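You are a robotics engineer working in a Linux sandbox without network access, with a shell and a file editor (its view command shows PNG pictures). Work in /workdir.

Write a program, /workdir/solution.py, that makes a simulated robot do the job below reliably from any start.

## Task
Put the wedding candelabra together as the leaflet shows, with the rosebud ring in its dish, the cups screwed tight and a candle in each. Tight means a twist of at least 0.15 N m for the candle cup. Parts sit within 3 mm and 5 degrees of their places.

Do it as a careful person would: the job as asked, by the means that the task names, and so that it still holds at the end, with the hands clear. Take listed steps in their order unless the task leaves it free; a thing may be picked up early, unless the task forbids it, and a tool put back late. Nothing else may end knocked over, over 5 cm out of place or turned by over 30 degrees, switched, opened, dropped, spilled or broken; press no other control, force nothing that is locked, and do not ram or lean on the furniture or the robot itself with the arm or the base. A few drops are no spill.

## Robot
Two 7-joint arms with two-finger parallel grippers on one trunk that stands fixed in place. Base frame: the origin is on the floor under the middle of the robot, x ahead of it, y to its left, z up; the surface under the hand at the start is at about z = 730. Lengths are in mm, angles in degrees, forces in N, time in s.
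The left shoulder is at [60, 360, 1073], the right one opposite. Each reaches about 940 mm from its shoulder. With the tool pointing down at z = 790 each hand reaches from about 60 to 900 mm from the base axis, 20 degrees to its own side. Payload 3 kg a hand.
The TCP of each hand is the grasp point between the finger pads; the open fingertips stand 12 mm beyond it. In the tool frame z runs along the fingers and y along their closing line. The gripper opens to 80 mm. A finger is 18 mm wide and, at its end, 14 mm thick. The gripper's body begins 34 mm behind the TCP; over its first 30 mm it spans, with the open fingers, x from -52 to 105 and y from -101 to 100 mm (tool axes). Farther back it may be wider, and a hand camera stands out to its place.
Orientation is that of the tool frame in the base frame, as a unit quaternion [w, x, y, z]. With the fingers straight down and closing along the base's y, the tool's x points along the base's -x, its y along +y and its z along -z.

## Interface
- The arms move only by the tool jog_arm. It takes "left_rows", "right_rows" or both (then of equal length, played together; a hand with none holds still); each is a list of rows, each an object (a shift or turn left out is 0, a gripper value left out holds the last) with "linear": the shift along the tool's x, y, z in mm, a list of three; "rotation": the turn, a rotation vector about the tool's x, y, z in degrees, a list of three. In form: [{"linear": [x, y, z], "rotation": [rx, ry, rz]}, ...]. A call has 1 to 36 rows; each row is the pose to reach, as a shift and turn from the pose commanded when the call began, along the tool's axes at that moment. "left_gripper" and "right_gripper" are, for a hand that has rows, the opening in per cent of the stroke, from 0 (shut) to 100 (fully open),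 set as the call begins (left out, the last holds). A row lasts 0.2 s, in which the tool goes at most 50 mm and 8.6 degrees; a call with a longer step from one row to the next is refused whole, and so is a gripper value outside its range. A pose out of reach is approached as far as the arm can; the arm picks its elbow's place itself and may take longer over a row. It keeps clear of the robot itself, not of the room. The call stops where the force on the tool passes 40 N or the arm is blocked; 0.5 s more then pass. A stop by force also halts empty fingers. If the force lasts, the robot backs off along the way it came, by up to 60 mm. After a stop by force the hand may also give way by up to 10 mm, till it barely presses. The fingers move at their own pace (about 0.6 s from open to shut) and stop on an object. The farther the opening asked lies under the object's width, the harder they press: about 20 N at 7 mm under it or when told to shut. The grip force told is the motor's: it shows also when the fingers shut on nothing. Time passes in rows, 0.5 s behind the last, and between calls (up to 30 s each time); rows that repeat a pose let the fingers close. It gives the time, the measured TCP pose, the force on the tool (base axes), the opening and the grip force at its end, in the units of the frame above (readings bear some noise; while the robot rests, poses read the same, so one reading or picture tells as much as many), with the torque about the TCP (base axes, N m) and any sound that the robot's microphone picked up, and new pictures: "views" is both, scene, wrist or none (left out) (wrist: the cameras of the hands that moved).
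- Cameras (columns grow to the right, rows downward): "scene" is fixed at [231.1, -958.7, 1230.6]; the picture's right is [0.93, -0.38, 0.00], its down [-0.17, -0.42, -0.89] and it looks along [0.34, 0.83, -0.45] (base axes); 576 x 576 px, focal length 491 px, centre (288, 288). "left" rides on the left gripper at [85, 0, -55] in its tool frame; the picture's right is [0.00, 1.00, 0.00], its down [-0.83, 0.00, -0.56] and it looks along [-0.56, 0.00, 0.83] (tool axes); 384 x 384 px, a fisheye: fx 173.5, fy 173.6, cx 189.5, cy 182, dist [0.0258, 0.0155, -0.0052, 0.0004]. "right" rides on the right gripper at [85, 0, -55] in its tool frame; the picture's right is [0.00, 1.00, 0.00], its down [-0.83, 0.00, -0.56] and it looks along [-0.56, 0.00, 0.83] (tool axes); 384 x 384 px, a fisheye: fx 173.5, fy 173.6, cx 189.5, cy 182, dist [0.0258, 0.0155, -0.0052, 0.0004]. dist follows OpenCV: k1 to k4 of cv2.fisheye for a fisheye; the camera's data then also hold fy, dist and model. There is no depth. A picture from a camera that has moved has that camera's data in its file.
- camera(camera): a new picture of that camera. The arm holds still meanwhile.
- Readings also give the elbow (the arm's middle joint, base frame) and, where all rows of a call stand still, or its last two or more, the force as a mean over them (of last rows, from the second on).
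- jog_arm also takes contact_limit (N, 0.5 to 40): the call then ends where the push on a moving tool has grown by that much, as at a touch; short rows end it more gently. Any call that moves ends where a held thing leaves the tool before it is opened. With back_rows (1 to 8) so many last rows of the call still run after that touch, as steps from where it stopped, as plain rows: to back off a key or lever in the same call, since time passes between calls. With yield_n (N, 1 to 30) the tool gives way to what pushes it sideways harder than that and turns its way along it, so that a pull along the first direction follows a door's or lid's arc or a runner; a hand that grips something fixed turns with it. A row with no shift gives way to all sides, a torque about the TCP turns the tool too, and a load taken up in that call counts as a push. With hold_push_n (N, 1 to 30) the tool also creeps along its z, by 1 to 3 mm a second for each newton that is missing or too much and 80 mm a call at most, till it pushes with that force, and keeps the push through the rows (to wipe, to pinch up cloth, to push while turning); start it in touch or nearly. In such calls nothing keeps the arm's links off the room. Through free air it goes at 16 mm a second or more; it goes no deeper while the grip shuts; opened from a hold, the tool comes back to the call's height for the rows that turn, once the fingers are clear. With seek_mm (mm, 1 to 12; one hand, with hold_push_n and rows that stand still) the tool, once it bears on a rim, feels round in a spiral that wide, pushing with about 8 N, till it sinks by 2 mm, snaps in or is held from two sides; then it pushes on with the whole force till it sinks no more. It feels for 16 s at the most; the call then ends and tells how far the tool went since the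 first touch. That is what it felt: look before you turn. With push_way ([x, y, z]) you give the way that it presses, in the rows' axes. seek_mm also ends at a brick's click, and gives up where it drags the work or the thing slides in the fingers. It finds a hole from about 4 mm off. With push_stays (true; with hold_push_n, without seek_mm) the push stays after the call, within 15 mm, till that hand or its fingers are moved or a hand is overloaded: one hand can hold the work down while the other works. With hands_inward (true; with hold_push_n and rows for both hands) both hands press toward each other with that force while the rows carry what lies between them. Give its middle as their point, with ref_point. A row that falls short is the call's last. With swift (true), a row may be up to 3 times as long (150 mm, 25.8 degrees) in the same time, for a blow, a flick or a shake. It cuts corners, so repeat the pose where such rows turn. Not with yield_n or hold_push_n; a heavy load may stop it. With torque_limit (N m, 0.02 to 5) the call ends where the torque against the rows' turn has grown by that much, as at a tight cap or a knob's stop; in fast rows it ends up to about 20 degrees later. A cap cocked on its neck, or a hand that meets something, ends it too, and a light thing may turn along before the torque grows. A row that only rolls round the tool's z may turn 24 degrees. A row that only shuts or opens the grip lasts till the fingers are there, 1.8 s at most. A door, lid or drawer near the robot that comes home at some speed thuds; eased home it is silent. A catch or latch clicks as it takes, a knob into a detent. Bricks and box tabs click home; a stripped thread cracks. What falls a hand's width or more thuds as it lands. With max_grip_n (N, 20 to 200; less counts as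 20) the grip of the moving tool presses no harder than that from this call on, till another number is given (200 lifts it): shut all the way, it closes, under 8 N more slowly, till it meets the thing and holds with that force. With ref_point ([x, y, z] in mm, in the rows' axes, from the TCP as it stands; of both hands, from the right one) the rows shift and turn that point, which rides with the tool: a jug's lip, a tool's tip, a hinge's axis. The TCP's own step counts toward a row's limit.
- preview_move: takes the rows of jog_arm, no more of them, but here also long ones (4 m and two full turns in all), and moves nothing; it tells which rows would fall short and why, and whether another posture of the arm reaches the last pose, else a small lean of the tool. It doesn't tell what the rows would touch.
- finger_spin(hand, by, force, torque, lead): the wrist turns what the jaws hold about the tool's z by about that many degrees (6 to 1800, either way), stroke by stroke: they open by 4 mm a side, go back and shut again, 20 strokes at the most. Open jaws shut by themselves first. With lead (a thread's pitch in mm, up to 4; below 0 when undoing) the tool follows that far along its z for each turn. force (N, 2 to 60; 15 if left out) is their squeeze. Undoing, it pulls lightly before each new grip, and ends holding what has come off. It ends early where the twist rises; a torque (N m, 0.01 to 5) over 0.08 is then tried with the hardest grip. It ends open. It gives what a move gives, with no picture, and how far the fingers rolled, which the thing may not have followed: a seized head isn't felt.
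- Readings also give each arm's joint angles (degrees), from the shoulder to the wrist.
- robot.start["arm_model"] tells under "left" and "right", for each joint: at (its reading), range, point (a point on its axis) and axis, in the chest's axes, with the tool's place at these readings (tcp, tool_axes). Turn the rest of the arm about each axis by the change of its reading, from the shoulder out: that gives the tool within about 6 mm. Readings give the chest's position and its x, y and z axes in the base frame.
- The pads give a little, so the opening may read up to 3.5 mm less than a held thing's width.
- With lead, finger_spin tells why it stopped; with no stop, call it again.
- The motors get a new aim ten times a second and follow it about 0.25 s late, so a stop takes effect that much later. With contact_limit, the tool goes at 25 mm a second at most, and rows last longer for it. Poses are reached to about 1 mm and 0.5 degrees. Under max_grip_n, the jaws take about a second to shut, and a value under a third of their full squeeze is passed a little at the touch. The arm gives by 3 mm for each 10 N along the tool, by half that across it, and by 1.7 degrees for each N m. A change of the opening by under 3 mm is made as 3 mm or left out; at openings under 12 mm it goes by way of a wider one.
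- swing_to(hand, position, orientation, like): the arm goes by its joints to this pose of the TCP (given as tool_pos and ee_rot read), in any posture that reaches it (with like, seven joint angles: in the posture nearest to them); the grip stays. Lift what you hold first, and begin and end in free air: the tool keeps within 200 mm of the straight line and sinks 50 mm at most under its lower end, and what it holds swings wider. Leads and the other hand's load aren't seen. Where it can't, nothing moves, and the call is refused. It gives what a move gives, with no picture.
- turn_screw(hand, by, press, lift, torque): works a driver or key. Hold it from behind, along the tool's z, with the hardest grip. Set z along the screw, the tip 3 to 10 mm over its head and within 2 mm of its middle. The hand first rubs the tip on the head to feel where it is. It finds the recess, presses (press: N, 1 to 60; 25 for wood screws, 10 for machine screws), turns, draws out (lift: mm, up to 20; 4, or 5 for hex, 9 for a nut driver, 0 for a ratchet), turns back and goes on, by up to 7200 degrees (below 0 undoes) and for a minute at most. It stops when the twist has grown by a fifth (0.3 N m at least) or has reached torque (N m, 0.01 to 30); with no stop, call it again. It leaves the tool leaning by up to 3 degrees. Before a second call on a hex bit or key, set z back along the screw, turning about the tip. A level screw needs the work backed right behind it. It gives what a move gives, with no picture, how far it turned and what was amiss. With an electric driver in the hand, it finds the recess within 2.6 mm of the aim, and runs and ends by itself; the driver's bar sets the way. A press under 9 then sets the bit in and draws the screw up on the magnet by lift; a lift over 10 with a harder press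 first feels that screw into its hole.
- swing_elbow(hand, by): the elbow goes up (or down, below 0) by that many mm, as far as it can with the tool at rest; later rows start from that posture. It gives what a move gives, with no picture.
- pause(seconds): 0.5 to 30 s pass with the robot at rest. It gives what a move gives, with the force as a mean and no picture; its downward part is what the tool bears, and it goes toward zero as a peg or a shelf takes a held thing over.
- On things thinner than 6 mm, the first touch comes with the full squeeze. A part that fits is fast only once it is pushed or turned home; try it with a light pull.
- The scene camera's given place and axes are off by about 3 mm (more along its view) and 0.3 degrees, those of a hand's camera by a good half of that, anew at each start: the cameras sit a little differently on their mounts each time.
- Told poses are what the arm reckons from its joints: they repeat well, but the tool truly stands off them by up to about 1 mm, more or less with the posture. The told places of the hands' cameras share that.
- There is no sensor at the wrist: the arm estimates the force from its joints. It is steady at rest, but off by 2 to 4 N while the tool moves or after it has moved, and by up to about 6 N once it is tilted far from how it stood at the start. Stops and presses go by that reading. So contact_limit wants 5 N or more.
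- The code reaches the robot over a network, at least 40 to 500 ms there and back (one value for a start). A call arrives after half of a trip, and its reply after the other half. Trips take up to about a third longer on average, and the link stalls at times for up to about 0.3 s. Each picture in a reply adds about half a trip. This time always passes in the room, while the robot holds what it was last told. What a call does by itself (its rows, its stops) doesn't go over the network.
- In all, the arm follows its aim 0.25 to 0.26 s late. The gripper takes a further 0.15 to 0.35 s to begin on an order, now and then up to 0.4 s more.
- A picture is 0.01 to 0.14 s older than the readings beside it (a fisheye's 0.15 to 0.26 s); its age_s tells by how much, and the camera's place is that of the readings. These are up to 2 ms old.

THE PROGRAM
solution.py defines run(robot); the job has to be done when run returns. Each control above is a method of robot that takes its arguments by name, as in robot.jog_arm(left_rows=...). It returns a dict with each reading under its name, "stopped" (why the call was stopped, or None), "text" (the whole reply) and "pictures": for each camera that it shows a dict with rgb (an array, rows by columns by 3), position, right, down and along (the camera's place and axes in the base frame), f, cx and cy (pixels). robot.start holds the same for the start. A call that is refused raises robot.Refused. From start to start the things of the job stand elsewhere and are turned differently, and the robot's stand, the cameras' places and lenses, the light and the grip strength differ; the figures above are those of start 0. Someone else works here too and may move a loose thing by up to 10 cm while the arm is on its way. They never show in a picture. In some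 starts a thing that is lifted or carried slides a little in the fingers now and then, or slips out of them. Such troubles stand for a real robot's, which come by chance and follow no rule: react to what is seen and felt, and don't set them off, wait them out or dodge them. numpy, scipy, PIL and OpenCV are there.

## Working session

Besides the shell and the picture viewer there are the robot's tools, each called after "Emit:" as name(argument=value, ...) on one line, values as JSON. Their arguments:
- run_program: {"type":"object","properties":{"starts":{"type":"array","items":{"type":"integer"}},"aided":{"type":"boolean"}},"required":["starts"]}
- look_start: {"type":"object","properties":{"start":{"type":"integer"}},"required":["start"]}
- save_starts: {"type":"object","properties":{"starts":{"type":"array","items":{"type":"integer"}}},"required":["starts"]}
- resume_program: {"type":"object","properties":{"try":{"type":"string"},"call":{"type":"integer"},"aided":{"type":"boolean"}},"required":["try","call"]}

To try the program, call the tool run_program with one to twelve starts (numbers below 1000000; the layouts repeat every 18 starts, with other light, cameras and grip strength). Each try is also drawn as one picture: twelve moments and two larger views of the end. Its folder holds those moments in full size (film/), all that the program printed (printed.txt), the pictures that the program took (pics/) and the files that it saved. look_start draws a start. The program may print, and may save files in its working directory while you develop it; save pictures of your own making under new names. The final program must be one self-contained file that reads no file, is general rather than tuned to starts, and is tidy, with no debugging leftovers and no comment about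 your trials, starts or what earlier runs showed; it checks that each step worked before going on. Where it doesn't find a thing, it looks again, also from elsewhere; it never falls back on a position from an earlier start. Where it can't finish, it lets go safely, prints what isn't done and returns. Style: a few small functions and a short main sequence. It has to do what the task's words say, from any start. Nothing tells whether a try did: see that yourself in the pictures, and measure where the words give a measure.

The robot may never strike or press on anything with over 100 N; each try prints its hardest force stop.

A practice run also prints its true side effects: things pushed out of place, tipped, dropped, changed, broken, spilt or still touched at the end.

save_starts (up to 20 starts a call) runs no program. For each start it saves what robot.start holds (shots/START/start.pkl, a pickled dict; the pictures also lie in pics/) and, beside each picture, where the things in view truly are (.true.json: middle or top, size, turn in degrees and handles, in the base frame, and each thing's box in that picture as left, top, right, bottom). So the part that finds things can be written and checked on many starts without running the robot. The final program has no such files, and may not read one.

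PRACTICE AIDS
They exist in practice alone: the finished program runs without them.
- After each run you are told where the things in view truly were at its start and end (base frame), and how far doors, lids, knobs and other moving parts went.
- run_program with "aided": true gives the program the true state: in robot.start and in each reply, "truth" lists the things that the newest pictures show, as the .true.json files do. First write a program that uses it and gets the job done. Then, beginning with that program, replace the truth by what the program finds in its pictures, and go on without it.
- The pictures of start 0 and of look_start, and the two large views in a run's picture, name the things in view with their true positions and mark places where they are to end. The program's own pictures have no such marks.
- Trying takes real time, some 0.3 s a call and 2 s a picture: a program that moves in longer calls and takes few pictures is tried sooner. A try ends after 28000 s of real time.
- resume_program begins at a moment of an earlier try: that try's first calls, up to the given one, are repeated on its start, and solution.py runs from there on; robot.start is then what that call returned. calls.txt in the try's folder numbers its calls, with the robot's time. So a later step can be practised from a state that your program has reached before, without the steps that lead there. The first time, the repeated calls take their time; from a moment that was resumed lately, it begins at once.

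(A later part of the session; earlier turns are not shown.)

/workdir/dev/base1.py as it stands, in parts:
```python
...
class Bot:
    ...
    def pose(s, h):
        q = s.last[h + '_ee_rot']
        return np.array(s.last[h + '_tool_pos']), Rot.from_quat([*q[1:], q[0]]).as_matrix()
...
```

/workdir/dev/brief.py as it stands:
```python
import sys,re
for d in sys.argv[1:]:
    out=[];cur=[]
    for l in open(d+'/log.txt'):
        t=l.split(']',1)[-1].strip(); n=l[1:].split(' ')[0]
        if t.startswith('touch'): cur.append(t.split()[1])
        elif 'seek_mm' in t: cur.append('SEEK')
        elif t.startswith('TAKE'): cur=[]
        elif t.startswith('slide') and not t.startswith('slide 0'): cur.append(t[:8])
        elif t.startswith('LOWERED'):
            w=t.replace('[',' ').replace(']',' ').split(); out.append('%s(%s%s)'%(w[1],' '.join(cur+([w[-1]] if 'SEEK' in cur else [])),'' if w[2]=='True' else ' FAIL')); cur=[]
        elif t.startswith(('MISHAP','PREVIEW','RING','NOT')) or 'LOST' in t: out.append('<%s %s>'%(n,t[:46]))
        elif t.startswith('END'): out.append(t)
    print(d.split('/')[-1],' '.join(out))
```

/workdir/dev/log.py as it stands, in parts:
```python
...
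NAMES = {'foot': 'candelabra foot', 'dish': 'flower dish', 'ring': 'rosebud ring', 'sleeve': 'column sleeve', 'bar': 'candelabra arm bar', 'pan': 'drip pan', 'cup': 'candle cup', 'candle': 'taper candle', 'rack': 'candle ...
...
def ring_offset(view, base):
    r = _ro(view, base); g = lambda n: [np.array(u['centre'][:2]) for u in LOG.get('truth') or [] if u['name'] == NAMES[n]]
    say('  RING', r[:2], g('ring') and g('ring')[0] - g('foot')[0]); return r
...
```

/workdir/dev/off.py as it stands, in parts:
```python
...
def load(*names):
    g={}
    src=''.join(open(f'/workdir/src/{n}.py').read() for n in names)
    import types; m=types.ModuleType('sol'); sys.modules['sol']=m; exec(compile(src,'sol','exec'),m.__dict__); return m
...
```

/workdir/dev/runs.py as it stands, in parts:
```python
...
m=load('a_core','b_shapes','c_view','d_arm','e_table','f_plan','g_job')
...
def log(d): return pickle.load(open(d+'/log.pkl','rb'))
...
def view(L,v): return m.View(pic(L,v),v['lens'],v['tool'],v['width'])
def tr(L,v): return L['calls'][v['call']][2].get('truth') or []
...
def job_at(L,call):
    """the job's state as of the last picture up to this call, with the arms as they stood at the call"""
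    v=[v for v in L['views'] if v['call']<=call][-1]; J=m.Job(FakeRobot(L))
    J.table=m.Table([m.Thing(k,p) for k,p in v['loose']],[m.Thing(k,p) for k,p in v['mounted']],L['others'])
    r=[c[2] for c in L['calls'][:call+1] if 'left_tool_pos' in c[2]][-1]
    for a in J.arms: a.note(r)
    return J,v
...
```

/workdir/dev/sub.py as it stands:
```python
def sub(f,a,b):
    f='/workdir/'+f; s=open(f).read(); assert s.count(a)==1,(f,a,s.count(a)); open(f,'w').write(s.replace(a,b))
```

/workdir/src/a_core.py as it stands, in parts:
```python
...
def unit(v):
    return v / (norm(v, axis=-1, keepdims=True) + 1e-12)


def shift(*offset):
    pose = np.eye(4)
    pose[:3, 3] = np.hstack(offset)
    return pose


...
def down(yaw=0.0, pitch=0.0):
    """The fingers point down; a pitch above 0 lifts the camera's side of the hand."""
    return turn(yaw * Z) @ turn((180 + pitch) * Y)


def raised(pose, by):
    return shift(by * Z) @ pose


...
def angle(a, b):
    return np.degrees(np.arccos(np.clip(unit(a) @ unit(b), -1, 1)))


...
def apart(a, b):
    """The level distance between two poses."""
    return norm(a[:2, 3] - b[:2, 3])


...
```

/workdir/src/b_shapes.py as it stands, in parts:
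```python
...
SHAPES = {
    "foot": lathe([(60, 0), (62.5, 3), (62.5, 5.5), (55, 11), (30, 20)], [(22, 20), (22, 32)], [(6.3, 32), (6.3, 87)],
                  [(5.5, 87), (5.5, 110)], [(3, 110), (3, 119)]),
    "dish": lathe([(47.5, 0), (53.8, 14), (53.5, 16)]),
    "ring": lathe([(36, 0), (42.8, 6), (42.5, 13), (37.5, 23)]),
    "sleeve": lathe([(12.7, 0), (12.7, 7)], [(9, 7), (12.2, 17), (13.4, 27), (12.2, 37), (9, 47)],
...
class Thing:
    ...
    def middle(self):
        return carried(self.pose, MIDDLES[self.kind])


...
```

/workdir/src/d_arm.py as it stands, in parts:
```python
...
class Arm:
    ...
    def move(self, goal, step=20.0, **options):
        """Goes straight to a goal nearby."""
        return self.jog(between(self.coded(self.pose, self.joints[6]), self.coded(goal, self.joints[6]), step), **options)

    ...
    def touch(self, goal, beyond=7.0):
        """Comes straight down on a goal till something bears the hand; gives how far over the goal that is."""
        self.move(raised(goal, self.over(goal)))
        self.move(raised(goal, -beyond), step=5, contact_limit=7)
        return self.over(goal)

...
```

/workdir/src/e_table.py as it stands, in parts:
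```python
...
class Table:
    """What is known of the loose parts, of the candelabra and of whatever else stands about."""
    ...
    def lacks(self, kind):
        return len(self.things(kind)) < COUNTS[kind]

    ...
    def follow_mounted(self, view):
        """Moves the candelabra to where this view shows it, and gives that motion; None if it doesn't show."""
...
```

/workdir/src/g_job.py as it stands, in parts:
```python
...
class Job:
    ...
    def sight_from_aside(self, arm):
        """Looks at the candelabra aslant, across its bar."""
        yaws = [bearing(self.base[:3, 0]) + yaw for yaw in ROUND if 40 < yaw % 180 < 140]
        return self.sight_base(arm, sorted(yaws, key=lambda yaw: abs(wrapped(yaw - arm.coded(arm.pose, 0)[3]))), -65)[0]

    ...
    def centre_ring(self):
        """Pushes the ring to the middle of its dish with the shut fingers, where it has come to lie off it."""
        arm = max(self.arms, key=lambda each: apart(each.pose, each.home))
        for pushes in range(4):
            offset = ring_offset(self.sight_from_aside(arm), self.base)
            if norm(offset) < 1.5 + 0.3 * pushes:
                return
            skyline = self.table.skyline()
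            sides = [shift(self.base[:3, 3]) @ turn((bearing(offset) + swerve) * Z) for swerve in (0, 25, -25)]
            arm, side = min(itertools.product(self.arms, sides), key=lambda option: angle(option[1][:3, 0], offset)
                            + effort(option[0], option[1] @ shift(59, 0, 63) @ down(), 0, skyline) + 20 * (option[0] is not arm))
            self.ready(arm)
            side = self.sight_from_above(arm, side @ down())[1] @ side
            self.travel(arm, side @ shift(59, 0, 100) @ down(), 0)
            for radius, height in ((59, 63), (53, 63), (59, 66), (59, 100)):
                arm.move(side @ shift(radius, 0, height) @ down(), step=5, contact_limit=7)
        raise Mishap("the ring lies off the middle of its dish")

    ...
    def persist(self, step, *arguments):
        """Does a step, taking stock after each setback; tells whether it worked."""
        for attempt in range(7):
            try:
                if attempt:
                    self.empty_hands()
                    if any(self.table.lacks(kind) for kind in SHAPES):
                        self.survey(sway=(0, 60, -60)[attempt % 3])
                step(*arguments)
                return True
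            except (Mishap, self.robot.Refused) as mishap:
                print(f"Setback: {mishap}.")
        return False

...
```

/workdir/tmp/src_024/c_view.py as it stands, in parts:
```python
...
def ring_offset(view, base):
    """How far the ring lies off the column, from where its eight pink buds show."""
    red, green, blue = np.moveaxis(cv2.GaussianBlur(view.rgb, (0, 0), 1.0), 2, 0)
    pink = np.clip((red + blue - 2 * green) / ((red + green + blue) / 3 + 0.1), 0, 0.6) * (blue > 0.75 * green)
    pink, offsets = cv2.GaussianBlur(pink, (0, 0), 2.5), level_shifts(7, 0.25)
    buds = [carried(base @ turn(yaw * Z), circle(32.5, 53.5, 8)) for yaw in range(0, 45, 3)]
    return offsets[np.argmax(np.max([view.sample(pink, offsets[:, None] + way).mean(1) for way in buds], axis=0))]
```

```bash
cd /workdir; python3 dev/brief.py runs/026_*; cat dev/ring.py; grep -h DROPPED runs/026_*/log.txt | cut -c1-200; awk '/TAKE pan/{c++} c>=5' runs/026_start24/log.txt | grep -v "jog_arm\|finger_spin" | cut -c1-200 | head -70
```

```text
026_start21 <64 MISHAP the foot didn't come up: stopped in row> <158 MISHAP test drop dish> dish(-0.1) <254 MISHAP test drop ring> ring(-0.3) <336 RING [1.  1.2] [1. 1.]> <353 RING [ 1.  -0.8] [ 0. -1.]> <369 MISHAP test drop sleeve> sleeve(0.3) <551 MISHAP the right hand has no clear way> bar(28.2 SEEK -0.3) <623 MISHAP test drop pan> <693 MISHAP test drop pan> pan(8.6 7.0 SEEK 0.5) pan(5.5 4.8 SEEK -5.2) pan(4.5 -3.2) <849 MISHAP test drop cup> cup(3.1 0.5) cup(0.9 0.7 SEEK -1.3) cup(3.1 0.8) <1060 MISHAP test drop candle> <1130 MISHAP test drop candle> candle(0.3) candle(-0.8) candle(-1.2) END cpu 183
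026_start22 <88 MISHAP test drop dish> dish(53.8 SEEK 0.4) <187 MISHAP test drop ring> ring(-0.1) <266 RING [1.5 1.2] [1. 0.]> <279 RING [0.8 0.8] [0. 0.]> <294 MISHAP test drop sleeve> sleeve(-0.8) <417 MISHAP test drop bar> bar(-0.3) <536 MISHAP test drop pan> <601 MISHAP test drop pan> pan(8.4 7.5 SEEK 0.3) pan(11.3 3.6) pan(5.5 -2.2) <760 MISHAP test drop cup> cup(2.5 0.3) cup(2.9 0.3) cup(2.2 0.2) <967 MISHAP test drop candle> <1034 MISHAP test drop candle> candle(-0.0) candle(0.1) candle(-0.0) END cpu 65
026_start24 <61 MISHAP the foot isn't where it was> <101 MISHAP test drop dish> dish(-0.1) <203 MISHAP test drop ring> ring(-0.2) <283 RING [ 2.5 -0.8] [2. 0.]> <299 RING [-0.2  0.2] [-2.  1.]> <315 MISHAP test drop sleeve> sleeve(-0.1) <430 MISHAP test drop bar> bar(-0.6) <544 MISHAP test drop pan> <609 MISHAP test drop pan> pan(8.1 -0.1) pan(5.9 -2.2) pan(5.8 -2.4) <764 MISHAP test drop cup> cup(3.1 2.7 SEEK 1.3) cup(4.0 1.7) cup(2.4 0.7) <947 NOT SHOWN cup> <947 MISHAP the cup isn't on its seat> <997 MISHAP no hand can bring the cup to its place> <997 MISHAP no hand can bring the cup to its place> <997 MISHAP no hand can bring the cup to its place> <997 MISHAP no hand can bring the cup to its place> <997 MISHAP no hand can bring the cup to its place> <997 MISHAP no hand can bring the cup to its place> END cpu 95
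import sys; sys.path.insert(0,'/workdir/dev')
from runs import *
for d in sys.argv[1:]:
    L=log(d); out=[]
    for v in L['views']:
        if v['tag']=='sight_from_aside' and len(v['mounted'])>2:
            g=lambda n:[np.array(u['centre'][:2]) for u in tr(L,v) if u['name']==NAMES[n]]
            if g('ring') and g('foot'): out.append('%d,%d'%tuple(g('ring')[0]-g('foot')[0]))
    print(d[5:],' '.join(out))
[158 226] DROPPED dish [([587.0, 294.0, 738.0], 0)]
[254 372] DROPPED ring [([667.0, 214.0, 742.0], 0)]
[369 545] DROPPED sleeve [([696.0, 188.0, 744.0], 90)]
[623 968] DROPPED pan [([640.0, -57.0, 736.0], 0), ([661.0, 219.0, 736.0], 0), ([852.0, -232.0, 736.0], 0)]
[693 1065] DROPPED pan [([640.0, -57.0, 736.0], 0), ([656.0, 214.0, 736.0], 0), ([852.0, -232.0, 736.0], 0)]
[849 1299] DROPPED cup [([513.0, 13.0, 745.0], 90), ([487.0, 122.0, 744.0], 90), ([632.0, -197.0, 744.0], 90)]
[1060 1860] DROPPED candle [([764.0, -99.0, 793.0], 0), ([760.0, -164.0, 793.0], 0), ([421.0, 22.0, 785.0], 0)]
[1130 1955] DROPPED candle [([764.0, -99.0, 793.0], 0), ([760.0, -164.0, 793.0], 0), ([423.0, 24.0, 785.0], 0)]
[88 155] DROPPED dish [([604.0, 174.0, 738.0], 0)]
[187 350] DROPPED ring [([623.0, 163.0, 742.0], 0)]
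[294 534] DROPPED sleeve [([598.0, 157.0, 744.0], 90)]
[417 757] DROPPED bar [([630.0, 184.0, 745.0], 0)]
[536 971] DROPPED pan [([877.0, -289.0, 736.0], 0), ([439.0, -250.0, 736.0], 0), ([634.0, 187.0, 736.0], 0)]
[601 1080] DROPPED pan [([877.0, -289.0, 736.0], 0), ([439.0, -250.0, 736.0], 0), ([625.0, 185.0, 736.0], 0)]
[760 1372] DROPPED cup [([744.0, 33.0, 744.0], 90), ([452.0, 86.0, 744.0], 90), ([330.0, -112.0, 745.0], 90)]
[967 1998] DROPPED candle [([667.0, -125.0, 793.0], 0), ([425.0, -36.0, 785.0], 0), ([703.0, -250.0, 793.0], 0)]
[1034 2111] DROPPED candle [([450.0, -145.0, 785.0], 0), ([425.0, -36.0, 785.0], 0), ([703.0, -250.0, 793.0], 0)]
[101 157] DROPPED dish [([523.0, 112.0, 738.0], 0)]
[203 327] DROPPED ring [([575.0, 41.0, 742.0], 0)]
[315 503] DROPPED sleeve [([573.0, 38.0, 757.0], 0)]
[430 687] DROPPED bar [([572.0, 35.0, 745.0], 0)]
[544 868] DROPPED pan [([587.0, -38.0, 736.0], 0), ([422.0, -386.0, 736.0], 0), ([777.0, -465.0, 736.0], 0)]
[609 956] DROPPED pan [([582.0, -40.0, 736.0], 0), ([422.0, -386.0, 736.0], 0), ([777.0, -465.0, 736.0], 0)]
[764 1179] DROPPED cup [([616.0, -288.0, 744.0], 90), ([675.0, -119.0, 745.0], 90), ([717.0, -222.0, 744.0], 90)]
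[717 1109] TAKE pan right [ 420.6 -386.2  736.1] cost 4 pick [17.1  0. ] place [429.1  31.  855.1  74.9   0. ]
[726 1120]   seen [1.7 0.5 0.4] ERR pan [0.3 0.3 0.5] tilt 0 yaw 148.0
[729 1127]   took 48.3 [-28.  15.  16. 159. -33.   8.   3.]
[733 1133]   base  [ 0.2 -0.3  0. ] yaw 74.9 ERR foot [1.  0.3 0.5] tilt 0 yaw -105.0 ERR pan [-0.4  0.  -0. ] tilt 0 yaw 71.0
[738 1139]   touch 5.8
[741 1143]   touch -2.4
[741 1143]   LOWERED pan True [ 0.1  0.4 -2.4]
[743 1147]   SEATED pan True
[746 1149]   base  [-0.6  1.1  0. ] yaw 74.7 ERR foot [0.4 1.5 0.5] tilt 0 yaw -105.0 ERR pan [-0.1  1.7 -0. ] tilt 0 yaw -152.0
[746 1149] TAKE cup right [ 675.9 -278.1  744.3] cost 33 pick [128.7  15. ] place [410.2 -44.  871.5 164.7 -75. ]
[756 1164]   seen [-0.   0.2  0.1] ERR cup [-0.2  1.1  0.4] tilt 90 yaw -53.0
[759 1171]   took 28.5 [-27.  46.  39. 110. -67.  43. -72.]
[764 1179] DROPPED cup [([616.0, -288.0, 744.0], 90), ([675.0, -119.0, 745.0], 90), ([717.0, -222.0, 744.0], 90)]
[764 1179] MISHAP test drop cup
[813 1237] survey [array([-2.1, -0.3,  4.1]), array([-0.7, -2.6,  0.3])] lacks [] []
[813 1237] TAKE cup right [ 675.6 -118.7  744.3] cost 22 pick [-43.8  15. ] place [410.2 -44.  871.5 164.7 -75. ]
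[816 1249] swing right True [-76.3 -40.3  33.2 152.5  23.3  64.5 -60.3] [-39.  -34.2  -1.3 153.2  -0.9  61.  -39.7]
[824 1258]   seen [-0.6 -0.8  0.3] ERR cup [ 0.  -0.5 -0.4] tilt 90 yaw 46.0
[827 1264]   took 28.2 [-3. 50. 25. 92. -8. 48. 65.]
[832 1274]   base  [-0.1  0.5  0. ] yaw 75.1 ERR foot [0.3 1.9 0.5] tilt 0 yaw -105.0 ERR pan [-0.7  2.3 -0. ] tilt 0 yaw -152.0
[832 1274]   slide 0 ERR cup [-0.3  0.4 -0.2] tilt 75 yaw -124.0
[837 1282]   touch 3.1
[840 1286]   touch 2.7
[841 1304]   LOWERED cup True [-0.7 -3.4  1.3]
[843 1308]   SEATED cup True
[847 1313]   base  [-1.2  0.5  0. ] yaw 74.9 ERR foot [-0.9  2.4  0.5] tilt 0 yaw -105.0 ERR cup [-0.9  2.4 -0.5] tilt 0 yaw -160.0
[853 1325]   base  [ 1.4 -1.4 -0. ] yaw 75.0 ERR foot [0.5 0.9 0.5] tilt 0 yaw -105.0 ERR cup [ 0.5  0.9 -0.5] tilt 0 yaw -160.0
[864 1428] TAKE cup right [ 615.8 -288.   744.3] cost 28 pick [125.1  15. ] place [ 390.  -120.3  871.5  150.   -75. ]
[875 1444]   seen [0.2 1.2 0.3] ERR cup [-0.1  1.1  0.5] tilt 90 yaw -66.0
[878 1450]   took 28.5 [-19.  35.  26. 123. -61.  32. -66.]
[882 1456]   base  [-0.6  0.9  0. ] yaw 74.7 ERR foot [-0.   1.8  0.5] tilt 0 yaw -106.0 ERR cup [-0.   1.8 -0. ] tilt 0 yaw 161.0
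[882 1456]   slide 0 ERR cup [-1.5  0.7  0.4] tilt 75 yaw -34.0
[887 1464]   touch 4.0
[890 1468]   touch 1.7
[890 1468]   LOWERED cup True [-0.5 -1.5  1.7]
[892 1472]   SEATED cup True
[897 1478]   base  [-0.7  0.1  0. ] yaw 74.4 ERR foot [-0.8  1.9  0.5] tilt 0 yaw -106.0 ERR cup [-0.8  1.8 -0.5] tilt 0 yaw -33.0
[902 1489]   base  [ 1.7 -0.5  0. ] yaw 74.5 ERR foot [0.9 1.4 0.5] tilt 0 yaw -106.0 ERR cup [ 1.1  1.2 -0.5] tilt 0 yaw -33.0
[913 1604] TAKE cup right [ 716.7 -222.   744.3] cost 45 pick [ 9.2 -0. ] place [429.7  31.5 871.5 164.5 -90. ]
[923 1617]   seen [ 0.4 -0.8  0.7] ERR cup [ 0.1 -0.8  1. ] tilt 90 yaw -171.0
[926 1624]   took 28.2 [ 6. 46.  6. 95. -7. 39.  6.]
[930 1631]   base  [-1.6 -0.5 -0. ] yaw 74.1 ERR foot [-0.7  1.9  0.5] tilt 0 yaw -106.0 ERR cup [-0.1  1.9 -0. ] tilt 0 yaw -50.0
[930 1631]   slide 0 ERR cup [ 0.2 -0.1  0.6] tilt 90 yaw -114.0
[936 1642]   touch 2.4
[939 1646]   touch 0.7
[939 1646]   LOWERED cup True [ 0.9 -1.3  0.7]
[941 1649]   SEATED cup True
[947 1657]   base  [-0.4 -0.1  0. ] yaw 74.6 ERR foot [-1.1  1.8  0.5] tilt 0 yaw -106.0 ERR cup [19.6 77.   3.5] tilt 0 yaw 161.0
[947 1657]   NOT SHOWN cup
[947 1657] MISHAP the cup isn't on its seat
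[970 1691] swing left True [-75.4 -40.3  32.6 152.2  22.5  64.6 -59.6] [-38.9 -34.1  -1.4 153.1  -0.9  61.2 -39.7]
[997 1718] survey [array([-2. , -0.6,  4. ]), array([-0.5, -2.7,  0.5])] lacks [] []
[997 1718] MISHAP no hand can bring the cup to its place
[997 1718] MISHAP no hand can bring the cup to its place
[997 1718] MISHAP no hand can bring the cup to its place
[997 1718] MISHAP no hand can bring the cup to its place
[997 1718] MISHAP no hand can bring the cup to its place
[997 1718] MISHAP no hand can bring the cup to its place
[999 1752] END cpu 95
```

```bash
cd /workdir; python3 dev/ring.py runs/025_* runs/026_*; python3 - <<'E'
import sys; sys.path.insert(0,'/workdir/dev')
from runs import *
L=log('runs/026_start24')
for i in range(935,948):
    n,k,r=L['calls'][i]; 
    a=J=None
    print(i,n,r.get('right_tool_pos'),r.get('right_ee_rot'),r.get('right_grip_width'),[(u['name'][-4:],u['centre'],u['tilt']) for u in r.get('truth') or [] if u['name'] in('candle cup','drip pan') and u['centre'][1]>0], (r.get('stopped') or '')[:90])
J,v=job_at(L,997); print([(t.kind,t.middle().round(),t.pose[:3,2].round(2)) for t in J.table.loose],[(u['name'],u['centre'],u['tilt']) for u in tr(L,v) if u['name'] in('candle cup','drip pan')])
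E
```

```text
025_start18 0,-2 0,-2 -2,-1 -2,-1 -2,-1 -2,-1 -2,-1 -2,-1 -2,-1 -2,0 -1,0 -1,0 -1,0 -1,0
025_start19 0,0 0,0 0,0 0,0 0,0 0,0 0,0 0,0 0,0 0,-1 -1,-1 0,0 0,0 0,0
025_start20 0,0 0,0 0,1 -1,0 -1,0 -1,0 -1,0 -1,0 -1,1 -1,0 -1,1 -1,1 -1,1
025_start23 0,1 0,1 0,1 -1,0 -1,0 -1,0 -1,0 -1,0 -1,0 -1,0 -1,1 -1,1 -1,1
025_start27 1,2 1,2 0,0 0,0 0,0 0,0 0,0 0,0 -1,1 -1,1 -2,1 -1,0 -1,0 -1,0
025_start28 2,0 2,0 -1,2 -1,2 -1,2 -1,1 -1,1 -1,1 -1,1 -1,1 0,1 -1,1 -1,1 -1,1 -1,1
025_start30 -1,-1 -1,-1 -1,-1 0,0 0,0 -1,0 -1,0 -1,0 -1,0 -1,0 0,1 -1,0 0,0 0,0 0,0
025_start31 0,0 0,0 0,0 -1,0 -1,0 -1,0 -1,0 -1,0 -1,-1 -1,0 -1,0 -1,0 -1,0
026_start21 1,1 1,1 0,-1 0,-1 1,-1 1,-1 1,-1 1,-1 1,-1 2,-2 1,-2 2,-3 2,-3 2,-3
026_start22 1,0 1,0 0,0 0,0 0,0 0,0 0,0 0,0 0,0 0,-1 0,-1 0,0 0,0 0,0
026_start24 2,0 2,0 -2,1 -2,1 -1,1 -1,1 -1,1 -1,1 -2,2 -2,3 -2,3
935 jog_arm [427.5, 24.0, 873.8] [-0.103, 0.7, -0.099, -0.699] 28.2 [(' pan', [429.0, 28.0, 847.0], 0), (' cup', [427.0, 24.0, 867.0], 0)] stopped in row 6 (right hand): the force on the tool changed by as much as was asked; the 
936 jog_arm [427.3, 23.9, 879.2] [-0.103, 0.7, -0.099, -0.699] 28.2 [(' pan', [429.0, 28.0, 847.0], 0), (' cup', [427.0, 24.0, 872.0], 0)] 
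937 jog_arm [428.7, 31.3, 878.9] [-0.1, 0.704, -0.096, -0.697] 28.2 [(' pan', [429.0, 28.0, 847.0], 0), (' cup', [428.0, 32.0, 872.0], 0)] 
938 jog_arm [430.0, 29.5, 872.1] [0.098, -0.7, 0.098, 0.7] 28.2 [(' pan', [430.0, 29.0, 847.0], 0), (' cup', [429.0, 30.0, 865.0], 0)] stopped in row 3 (right hand): the force on the tool changed by as much as was asked; the 
939 jog_arm [429.6, 31.2, 873.1] [0.097, -0.7, 0.098, 0.701] 44.2 [(' pan', [430.0, 29.0, 847.0], 0), (' cup', [431.0, 38.0, 867.0], 3)] 
940 jog_arm [429.1, 30.4, 923.6] [0.097, -0.7, 0.098, 0.7] 44.2 [(' pan', [461.0, 130.0, 737.0], 2), (' cup', [432.0, 63.0, 748.0], 180)] 
941 preview_move None None None [(' pan', [461.0, 130.0, 736.0], 0), (' cup', [432.0, 63.0, 748.0], 180)] 
942 jog_arm [429.5, 31.3, 948.1] [0.097, -0.7, 0.098, 0.701] 44.2 [(' pan', [461.0, 130.0, 736.0], 0), (' cup', [432.0, 63.0, 748.0], 180)] 
943 jog_arm [428.4, 30.2, 948.9] [0.0, 0.99, -0.139, 0.0] 44.2 [(' pan', [461.0, 130.0, 736.0], 0), (' cup', [432.0, 63.0, 748.0], 180)] 
944 jog_arm [469.5, -62.7, 948.7] [0.0, 0.99, -0.139, 0.0] 44.2 [(' pan', [461.0, 130.0, 736.0], 0), (' cup', [432.0, 63.0, 748.0], 180)] 
945 jog_arm [470.0, -61.3, 945.0] [0.0, 0.99, -0.14, 0.0] 44.2 [(' pan', [461.0, 130.0, 736.0], 0), (' cup', [432.0, 63.0, 748.0], 180)] 
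946 camera None None None [(' pan', [461.0, 130.0, 736.0], 0), (' cup', [432.0, 63.0, 748.0], 180)] 
947 preview_move None None None [(' pan', [461.0, 130.0, 736.0], 0), (' cup', [432.0, 63.0, 748.0], 180)] 
[('rack', array([ 807., -270.,  747.]), array([0., 0., 1.])), ('candle', array([ 805., -335.,  791.]), array([0., 0., 1.])), ('candle', array([ 807., -270.,  791.]), array([0., 0., 1.])), ('candle', array([ 809., -205.,  791.]), array([0., 0., 1.]))] [('drip pan', [408.0, -47.0, 847.0], 0), ('drip pan', [461.0, 130.0, 736.0], 0), ('drip pan', [387.0, -121.0, 847.0], 0), ('candle cup', [387.0, -121.0, 861.0], 0), ('candle cup', [408.0, -46.0, 861.0], 0), ('candle cup', [432.0, 63.0, 748.0], 180)]
```

```bash
cd /workdir; cat > tmp/rc.py <<'E'
import sys; sys.path.insert(0,'/workdir/dev')
from runs import *
for d in sys.argv[1:]:
    L=log(d); start=[v['call'] for v in L['views'] if len(v['mounted'])>3][0]; out=[]; last=None
    for i in range(start,len(L['calls'])):
        n,k,r=L['calls'][i]; T=r.get('truth') or []
        g=lambda n:[u for u in T if u['name']==NAMES[n]]
        if not(g('ring') and g('foot') and g('dish')): continue
        cur=(*g('ring')[0]['centre'][:2],g('ring')[0]['yaw'],*g('dish')[0]['centre'][:2],*g('foot')[0]['centre'][:2],g('foot')[0]['yaw'])
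        if last is None: first=np.array(cur); first[3:5]=first[5:7]; first[:2]=first[5:7]
        if cur!=last:
            what='spin' if n=='finger_spin' else 'seek' if 'seek_mm' in k else 'touch' if 'contact_limit' in k else 'grip' if len(k.get('left_rows',k.get('right_rows',[])))==3 else n[:3]
            out.append('%d %s r%d,%d,%d d%d,%d f%d,%d,%d'%(i,what,*(np.array(cur)-first)))
        last=cur
    print(d,' | '.join(out))
E
python3 tmp/rc.py runs/026_start21 runs/026_start24 runs/025_start27 runs/025_start20
python3 - <<'E'
import sys; sys.path.insert(0,'/workdir/dev')
from runs import *
L=log('runs/026_start24')
for i in range(935,941):
    n,k,r=L['calls'][i]; print(i,r['time_s'],r['right_wrist_force'],r['right_moment'],r['right_grip_force'],[l for l in r['text'].split('\n') if 'sound' in l or 'heard' in l])
E
```

```text
runs/026_start21 514 cam r0,-1,0 d-1,0 f0,0,0 | 527 grip r0,-1,0 d-1,0 f-1,0,0 | 575 grip r0,0,-1 d-1,1 f-1,1,0 | 796 seek r-2,-2,2 d-3,-1 f-3,-1,2 | 926 touch r-2,-2,3 d-3,-1 f-3,-1,2 | 943 spin r-2,-2,2 d-3,-1 f-3,-1,2 | 945 spin r-3,-2,2 d-3,-1 f-4,-1,2 | 975 seek r-1,-4,2 d-2,-2 f-3,-2,2 | 989 spin r-2,-5,4 d-3,-3 f-4,-3,3 | 991 spin r-2,-5,4 d-3,-3 f-4,-3,4 | 993 spin r-2,-6,4 d-4,-4 f-4,-4,4 | 1021 grip r-4,-5,6 d-5,-4 f-5,-3,5 | 1036 spin r-4,-5,6 d-5,-3 f-5,-3,5 | 1038 spin r-4,-5,5 d-5,-3 f-5,-3,5 | 1040 spin r-3,-5,5 d-5,-3 f-5,-2,5
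runs/026_start24 389 cam r-2,1,0 d-1,0 f0,0,0 | 404 grip r-2,1,1 d-1,0 f0,0,0 | 488 grip r-2,1,1 d-1,0 f-1,0,0 | 839 touch r-3,2,0 d-1,1 f-1,0,0 | 840 seek r-3,2,0 d-1,0 f-1,0,0 | 841 grip r-3,2,0 d-1,1 f-1,0,0 | 861 spin r-3,2,0 d-1,0 f-1,0,-1 | 889 touch r-3,3,0 d-1,0 f-1,0,-1 | 906 spin r-3,2,0 d-1,0 f-1,0,-1 | 908 spin r-3,2,0 d-2,0 f-1,-1,-1 | 910 spin r-3,1,-1 d-2,-1 f-1,-1,-1 | 938 touch r-3,2,0 d-1,-1 f-1,-1,-1 | 939 grip r-3,2,0 d-1,0 f-1,-1,-1
runs/025_start27 170 cam r0,0,0 d0,0 f0,0,0 | 179 grip r0,0,0 d-1,-1 f0,0,1 | 183 grip r0,0,0 d-1,-1 f0,-1,0 | 184 grip r0,0,-1 d-1,-1 f0,-1,0 | 187 grip r0,-1,0 d0,-1 f0,-1,0 | 331 touch r-1,0,0 d0,-1 f0,-1,0 | 348 spin r-1,-1,0 d-1,-1 f0,-1,0 | 352 spin r-1,0,-1 d-1,-1 f0,-1,-1 | 382 touch r-1,0,-1 d-1,-1 f0,-1,0 | 397 spin r-2,-1,-1 d-1,-1 f-1,-1,0 | 399 spin r-2,-1,-1 d-1,-2 f-1,-1,-1 | 401 spin r-2,-1,-1 d-1,-2 f-1,-2,-1 | 454 touch r-3,-1,-1 d-2,-2 f-1,-2,-1 | 476 spin r-2,-1,-1 d-1,-2 f-1,-1,-1
runs/025_start20 151 cam r0,1,0 d0,0 f0,0,0 | 160 grip r-1,1,0 d-1,0 f0,0,1 | 164 grip r-1,0,0 d-1,0 f0,0,1 | 168 grip r-1,0,0 d-1,-1 f0,0,0 | 191 seek r-1,0,0 d-1,-1 f0,0,1 | 326 spin r-1,0,-1 d-1,0 f0,0,0 | 356 touch r-1,0,-1 d-1,-1 f0,-1,-1 | 373 spin r-1,0,-1 d-1,-1 f-1,-1,-1 | 375 spin r-1,-1,-2 d-1,-1 f-1,-1,-1 | 377 spin r-1,-1,-2 d-1,-2 f0,-1,-2 | 425 spin r-2,-1,-2 d-1,-1 f-1,-1,-2 | 427 spin r-2,0,-2 d-1,-1 f-1,-1,-2
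935 1641.6 [2.7, 1.4, 0.6] [0.15, -0.2, 0.15] 35.9 []
936 1642.9 [2.8, 0.6, -1.6] [0.22, -0.1, -0.09] 35.3 []
937 1644.2 [2.4, -1.2, -1.8] [0.28, -0.12, -0.21] 35.3 []
938 1645.6 [1.3, 0.0, -1.7] [0.37, -0.15, -0.13] 35.1 []
939 1647.1 [1.4, 0.7, -0.6] [0.39, -0.17, -0.08] 0.7 []
940 1648.8 [-0.2, 0.5, -0.9] [0.33, -0.12, -0.27] 0.0 []
```

```bash
cd /workdir; cat > tmp/ro.py <<'E'
import sys; sys.path.insert(0,'/workdir/dev')
from runs import *
rows=[]
for d in sorted(glob.glob('runs/02[2-6]_*')):
    L=log(d)
    for v in L['views']:
        ks=[k for k,p in v['mounted']]
        if 'ring' not in ks or 'bar' in ks or v['held'] or not v['tag'].startswith('sight_from'): continue
        W=view(L,v); T=m.Table([],[m.Thing(k,p) for k,p in v['mounted']],None)
        if T.follow_mounted(W) is None: continue
        g=lambda n:[np.array(u['centre'][:2]) for u in tr(L,v) if u['name']==NAMES[n]]
        if not(g('ring') and g('foot')): continue
        base=T.mounted[0].pose; o=m.ring_offset(W,base)[:2]; a=m.unit((base[:3,3]-W.eye)[:2]) if v['tag']=='sight_from_aside' else -m.unit(W.tool[:2,0])
        rows.append((d,v['call'],v['tag'],o,g('ring')[0]-g('foot')[0],g('ring')[0]-g('dish')[0],a,'sleeve' in ks,norm((base[:3,3]-W.eye)[:2])))
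pickle.dump(rows,open('tmp/ro.pkl','wb'))
np.set_printoptions(precision=2,suppress=True)
for tag in('sight_from_aside','sight_from_above'):
    R=[r for r in rows if r[2]==tag]; 
    for k,name in((4,'foot'),(5,'dish')):
        E=np.array([[(r[3]-r[k])@r[6],np.cross(np.r_[r[6],0],np.r_[r[3]-r[k],0])[2]] for r in R]); O=np.array([r[3] for r in R]).ravel(); Tt=np.array([r[k] for r in R]).ravel()
        print(tag,name,len(R),'mean',E.mean(0),'std',E.std(0),'slope',O@Tt/(Tt@Tt), O@Tt/(O@O), 'xy',np.mean([r[3]-r[k] for r in R],0))
E
python3 tmp/ro.py
```

```text
sight_from_aside foot 121 mean [0.94 0.04] std [0.62 0.51] slope 0.7376847290640394 0.9466613986566574 xy [ 0.23 -0.21]
sight_from_aside dish 121 mean [0.93 0.02] std [0.64 0.57] slope 0.7582568807339449 0.8708020545239036 xy [ 0.24 -0.23]
sight_from_above foot 71 mean [0.14 0.03] std [0.71 0.71] slope 0.9071428571428571 0.918625678119349 xy [0.43 0.08]
sight_from_above dish 71 mean [0.17 0.03] std [0.66 0.5 ] slope 0.9932249322493225 0.8836648583484027 xy [0.45 0.07]
```

```bash
cd /workdir; sed -i 's/circle(32.5, 53.5, 8)/circle(32.5, 54.8, 8)/' src/c_view.py; python3 tmp/ro.py; python3 - <<'E'
import pickle,numpy as np
np.set_printoptions(precision=2,suppress=True)
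R=pickle.load(open('/workdir/tmp/ro.pkl','rb')); P=[(a,b) for a,b in zip(R,R[1:]) if a[0]==b[0] and a[2]=='sight_from_aside' and b[2]=='sight_from_above']
for w in(0,.3,.5,.7,1):
    O=np.array([w*a[3]+(1-w)*b[3] for a,b in P]); T=np.array([(a[4]+b[4])/2 for a,b in P]); k=O.ravel()@T.ravel()/(O.ravel()@O.ravel())
    print(w,len(P),'gain %.2f'%k,(O*k-T).std(0),(O-T).std(0),np.abs(O*k-T).max())
E
```

```text
sight_from_aside foot 121 mean [0.09 0.06] std [0.58 0.51] slope 0.8936781609195402 0.984733687662558 xy [ 0.17 -0.04]
sight_from_aside dish 121 mean [0.09 0.03] std [0.62 0.55] slope 0.9307339449541284 0.9177880809679972 xy [ 0.18 -0.06]
sight_from_above foot 71 mean [0.15 0.03] std [0.72 0.71] slope 0.8994047619047619 0.9212010364273738 xy [0.44 0.08]
sight_from_above dish 71 mean [0.17 0.03] std [0.67 0.49] slope 0.9857723577235772 0.8870598994055784 xy [0.46 0.07]
0 68 gain 0.92 [0.79 0.47] [0.77 0.5 ] 1.9167050161067647
0.3 68 gain 0.96 [0.66 0.44] [0.65 0.45] 1.6027129343648032
0.5 68 gain 0.99 [0.59 0.45] [0.58 0.45] 1.3696494845360825
0.7 68 gain 1.00 [0.53 0.48] [0.53 0.48] 1.4487849163409643
1 68 gain 0.99 [0.49 0.56] [0.49 0.56] 1.746129515565174
```

```bash
cd /workdir; PYTHONPATH=dev python3 - <<'E'
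from sub import sub
sub('src/d_arm.py','self.move(raised(goal, -beyond), step=5, contact_limit=7)','self.move(raised(goal, -beyond), step=1.5, contact_limit=7)')
sub('src/g_job.py','''        arm = max(self.arms, key=lambda each: apart(each.pose, each.home))
        for pushes in range(4):
            offset = ring_offset(self.sight_from_aside(arm), self.base)
            if norm(offset) < 1.5 + 0.3 * pushes:
                return
''','''        arm, offset, deeper = max(self.arms, key=lambda each: apart(each.pose, each.home)), Z, 0
        for pushes in range(7):
            before, offset = offset, ring_offset(self.sight_from_aside(arm), self.base)
            if norm(offset) < 1.15 + 0.15 * pushes:
                return
            deeper = min(deeper + 1, 3) if angle(offset, before) < 60 else 0
''')
sub('src/g_job.py','''            for radius, height in ((59, 63), (53, 63), (59, 66), (59, 100)):
                arm.move(side @ shift(radius, 0, height) @ down(), step=5, contact_limit=7)''','''            for radius, height in ((59, 63), (54 - deeper, 63), (59, 66), (59, 100)):
                arm.move(side @ shift(radius, 0, height) @ down(), step=3, contact_limit=7)''')
sub('src/g_job.py','if any(self.table.lacks(kind) for kind in SHAPES):','if attempt > 3 or any(self.table.lacks(kind) for kind in SHAPES):')
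E
./build.sh dev; grep -n "touch(" src/*.py
```

```text
1362 solution.py
src/d_arm.py:120:    def touch(self, goal, beyond=7.0):
src/g_job.py:152:        plan.arm.touch(goal @ plan.grip, 5)
src/g_job.py:162:        arm.touch(shift(seen.middle() - thing.middle()) @ start)
src/g_job.py:194:            on_stud = arm.touch(place @ shift(7 * Y))
src/g_job.py:197:        if arm.touch(place) > highest:
src/g_job.py:206:        if arm.touch(goal, 0) > 8:
```

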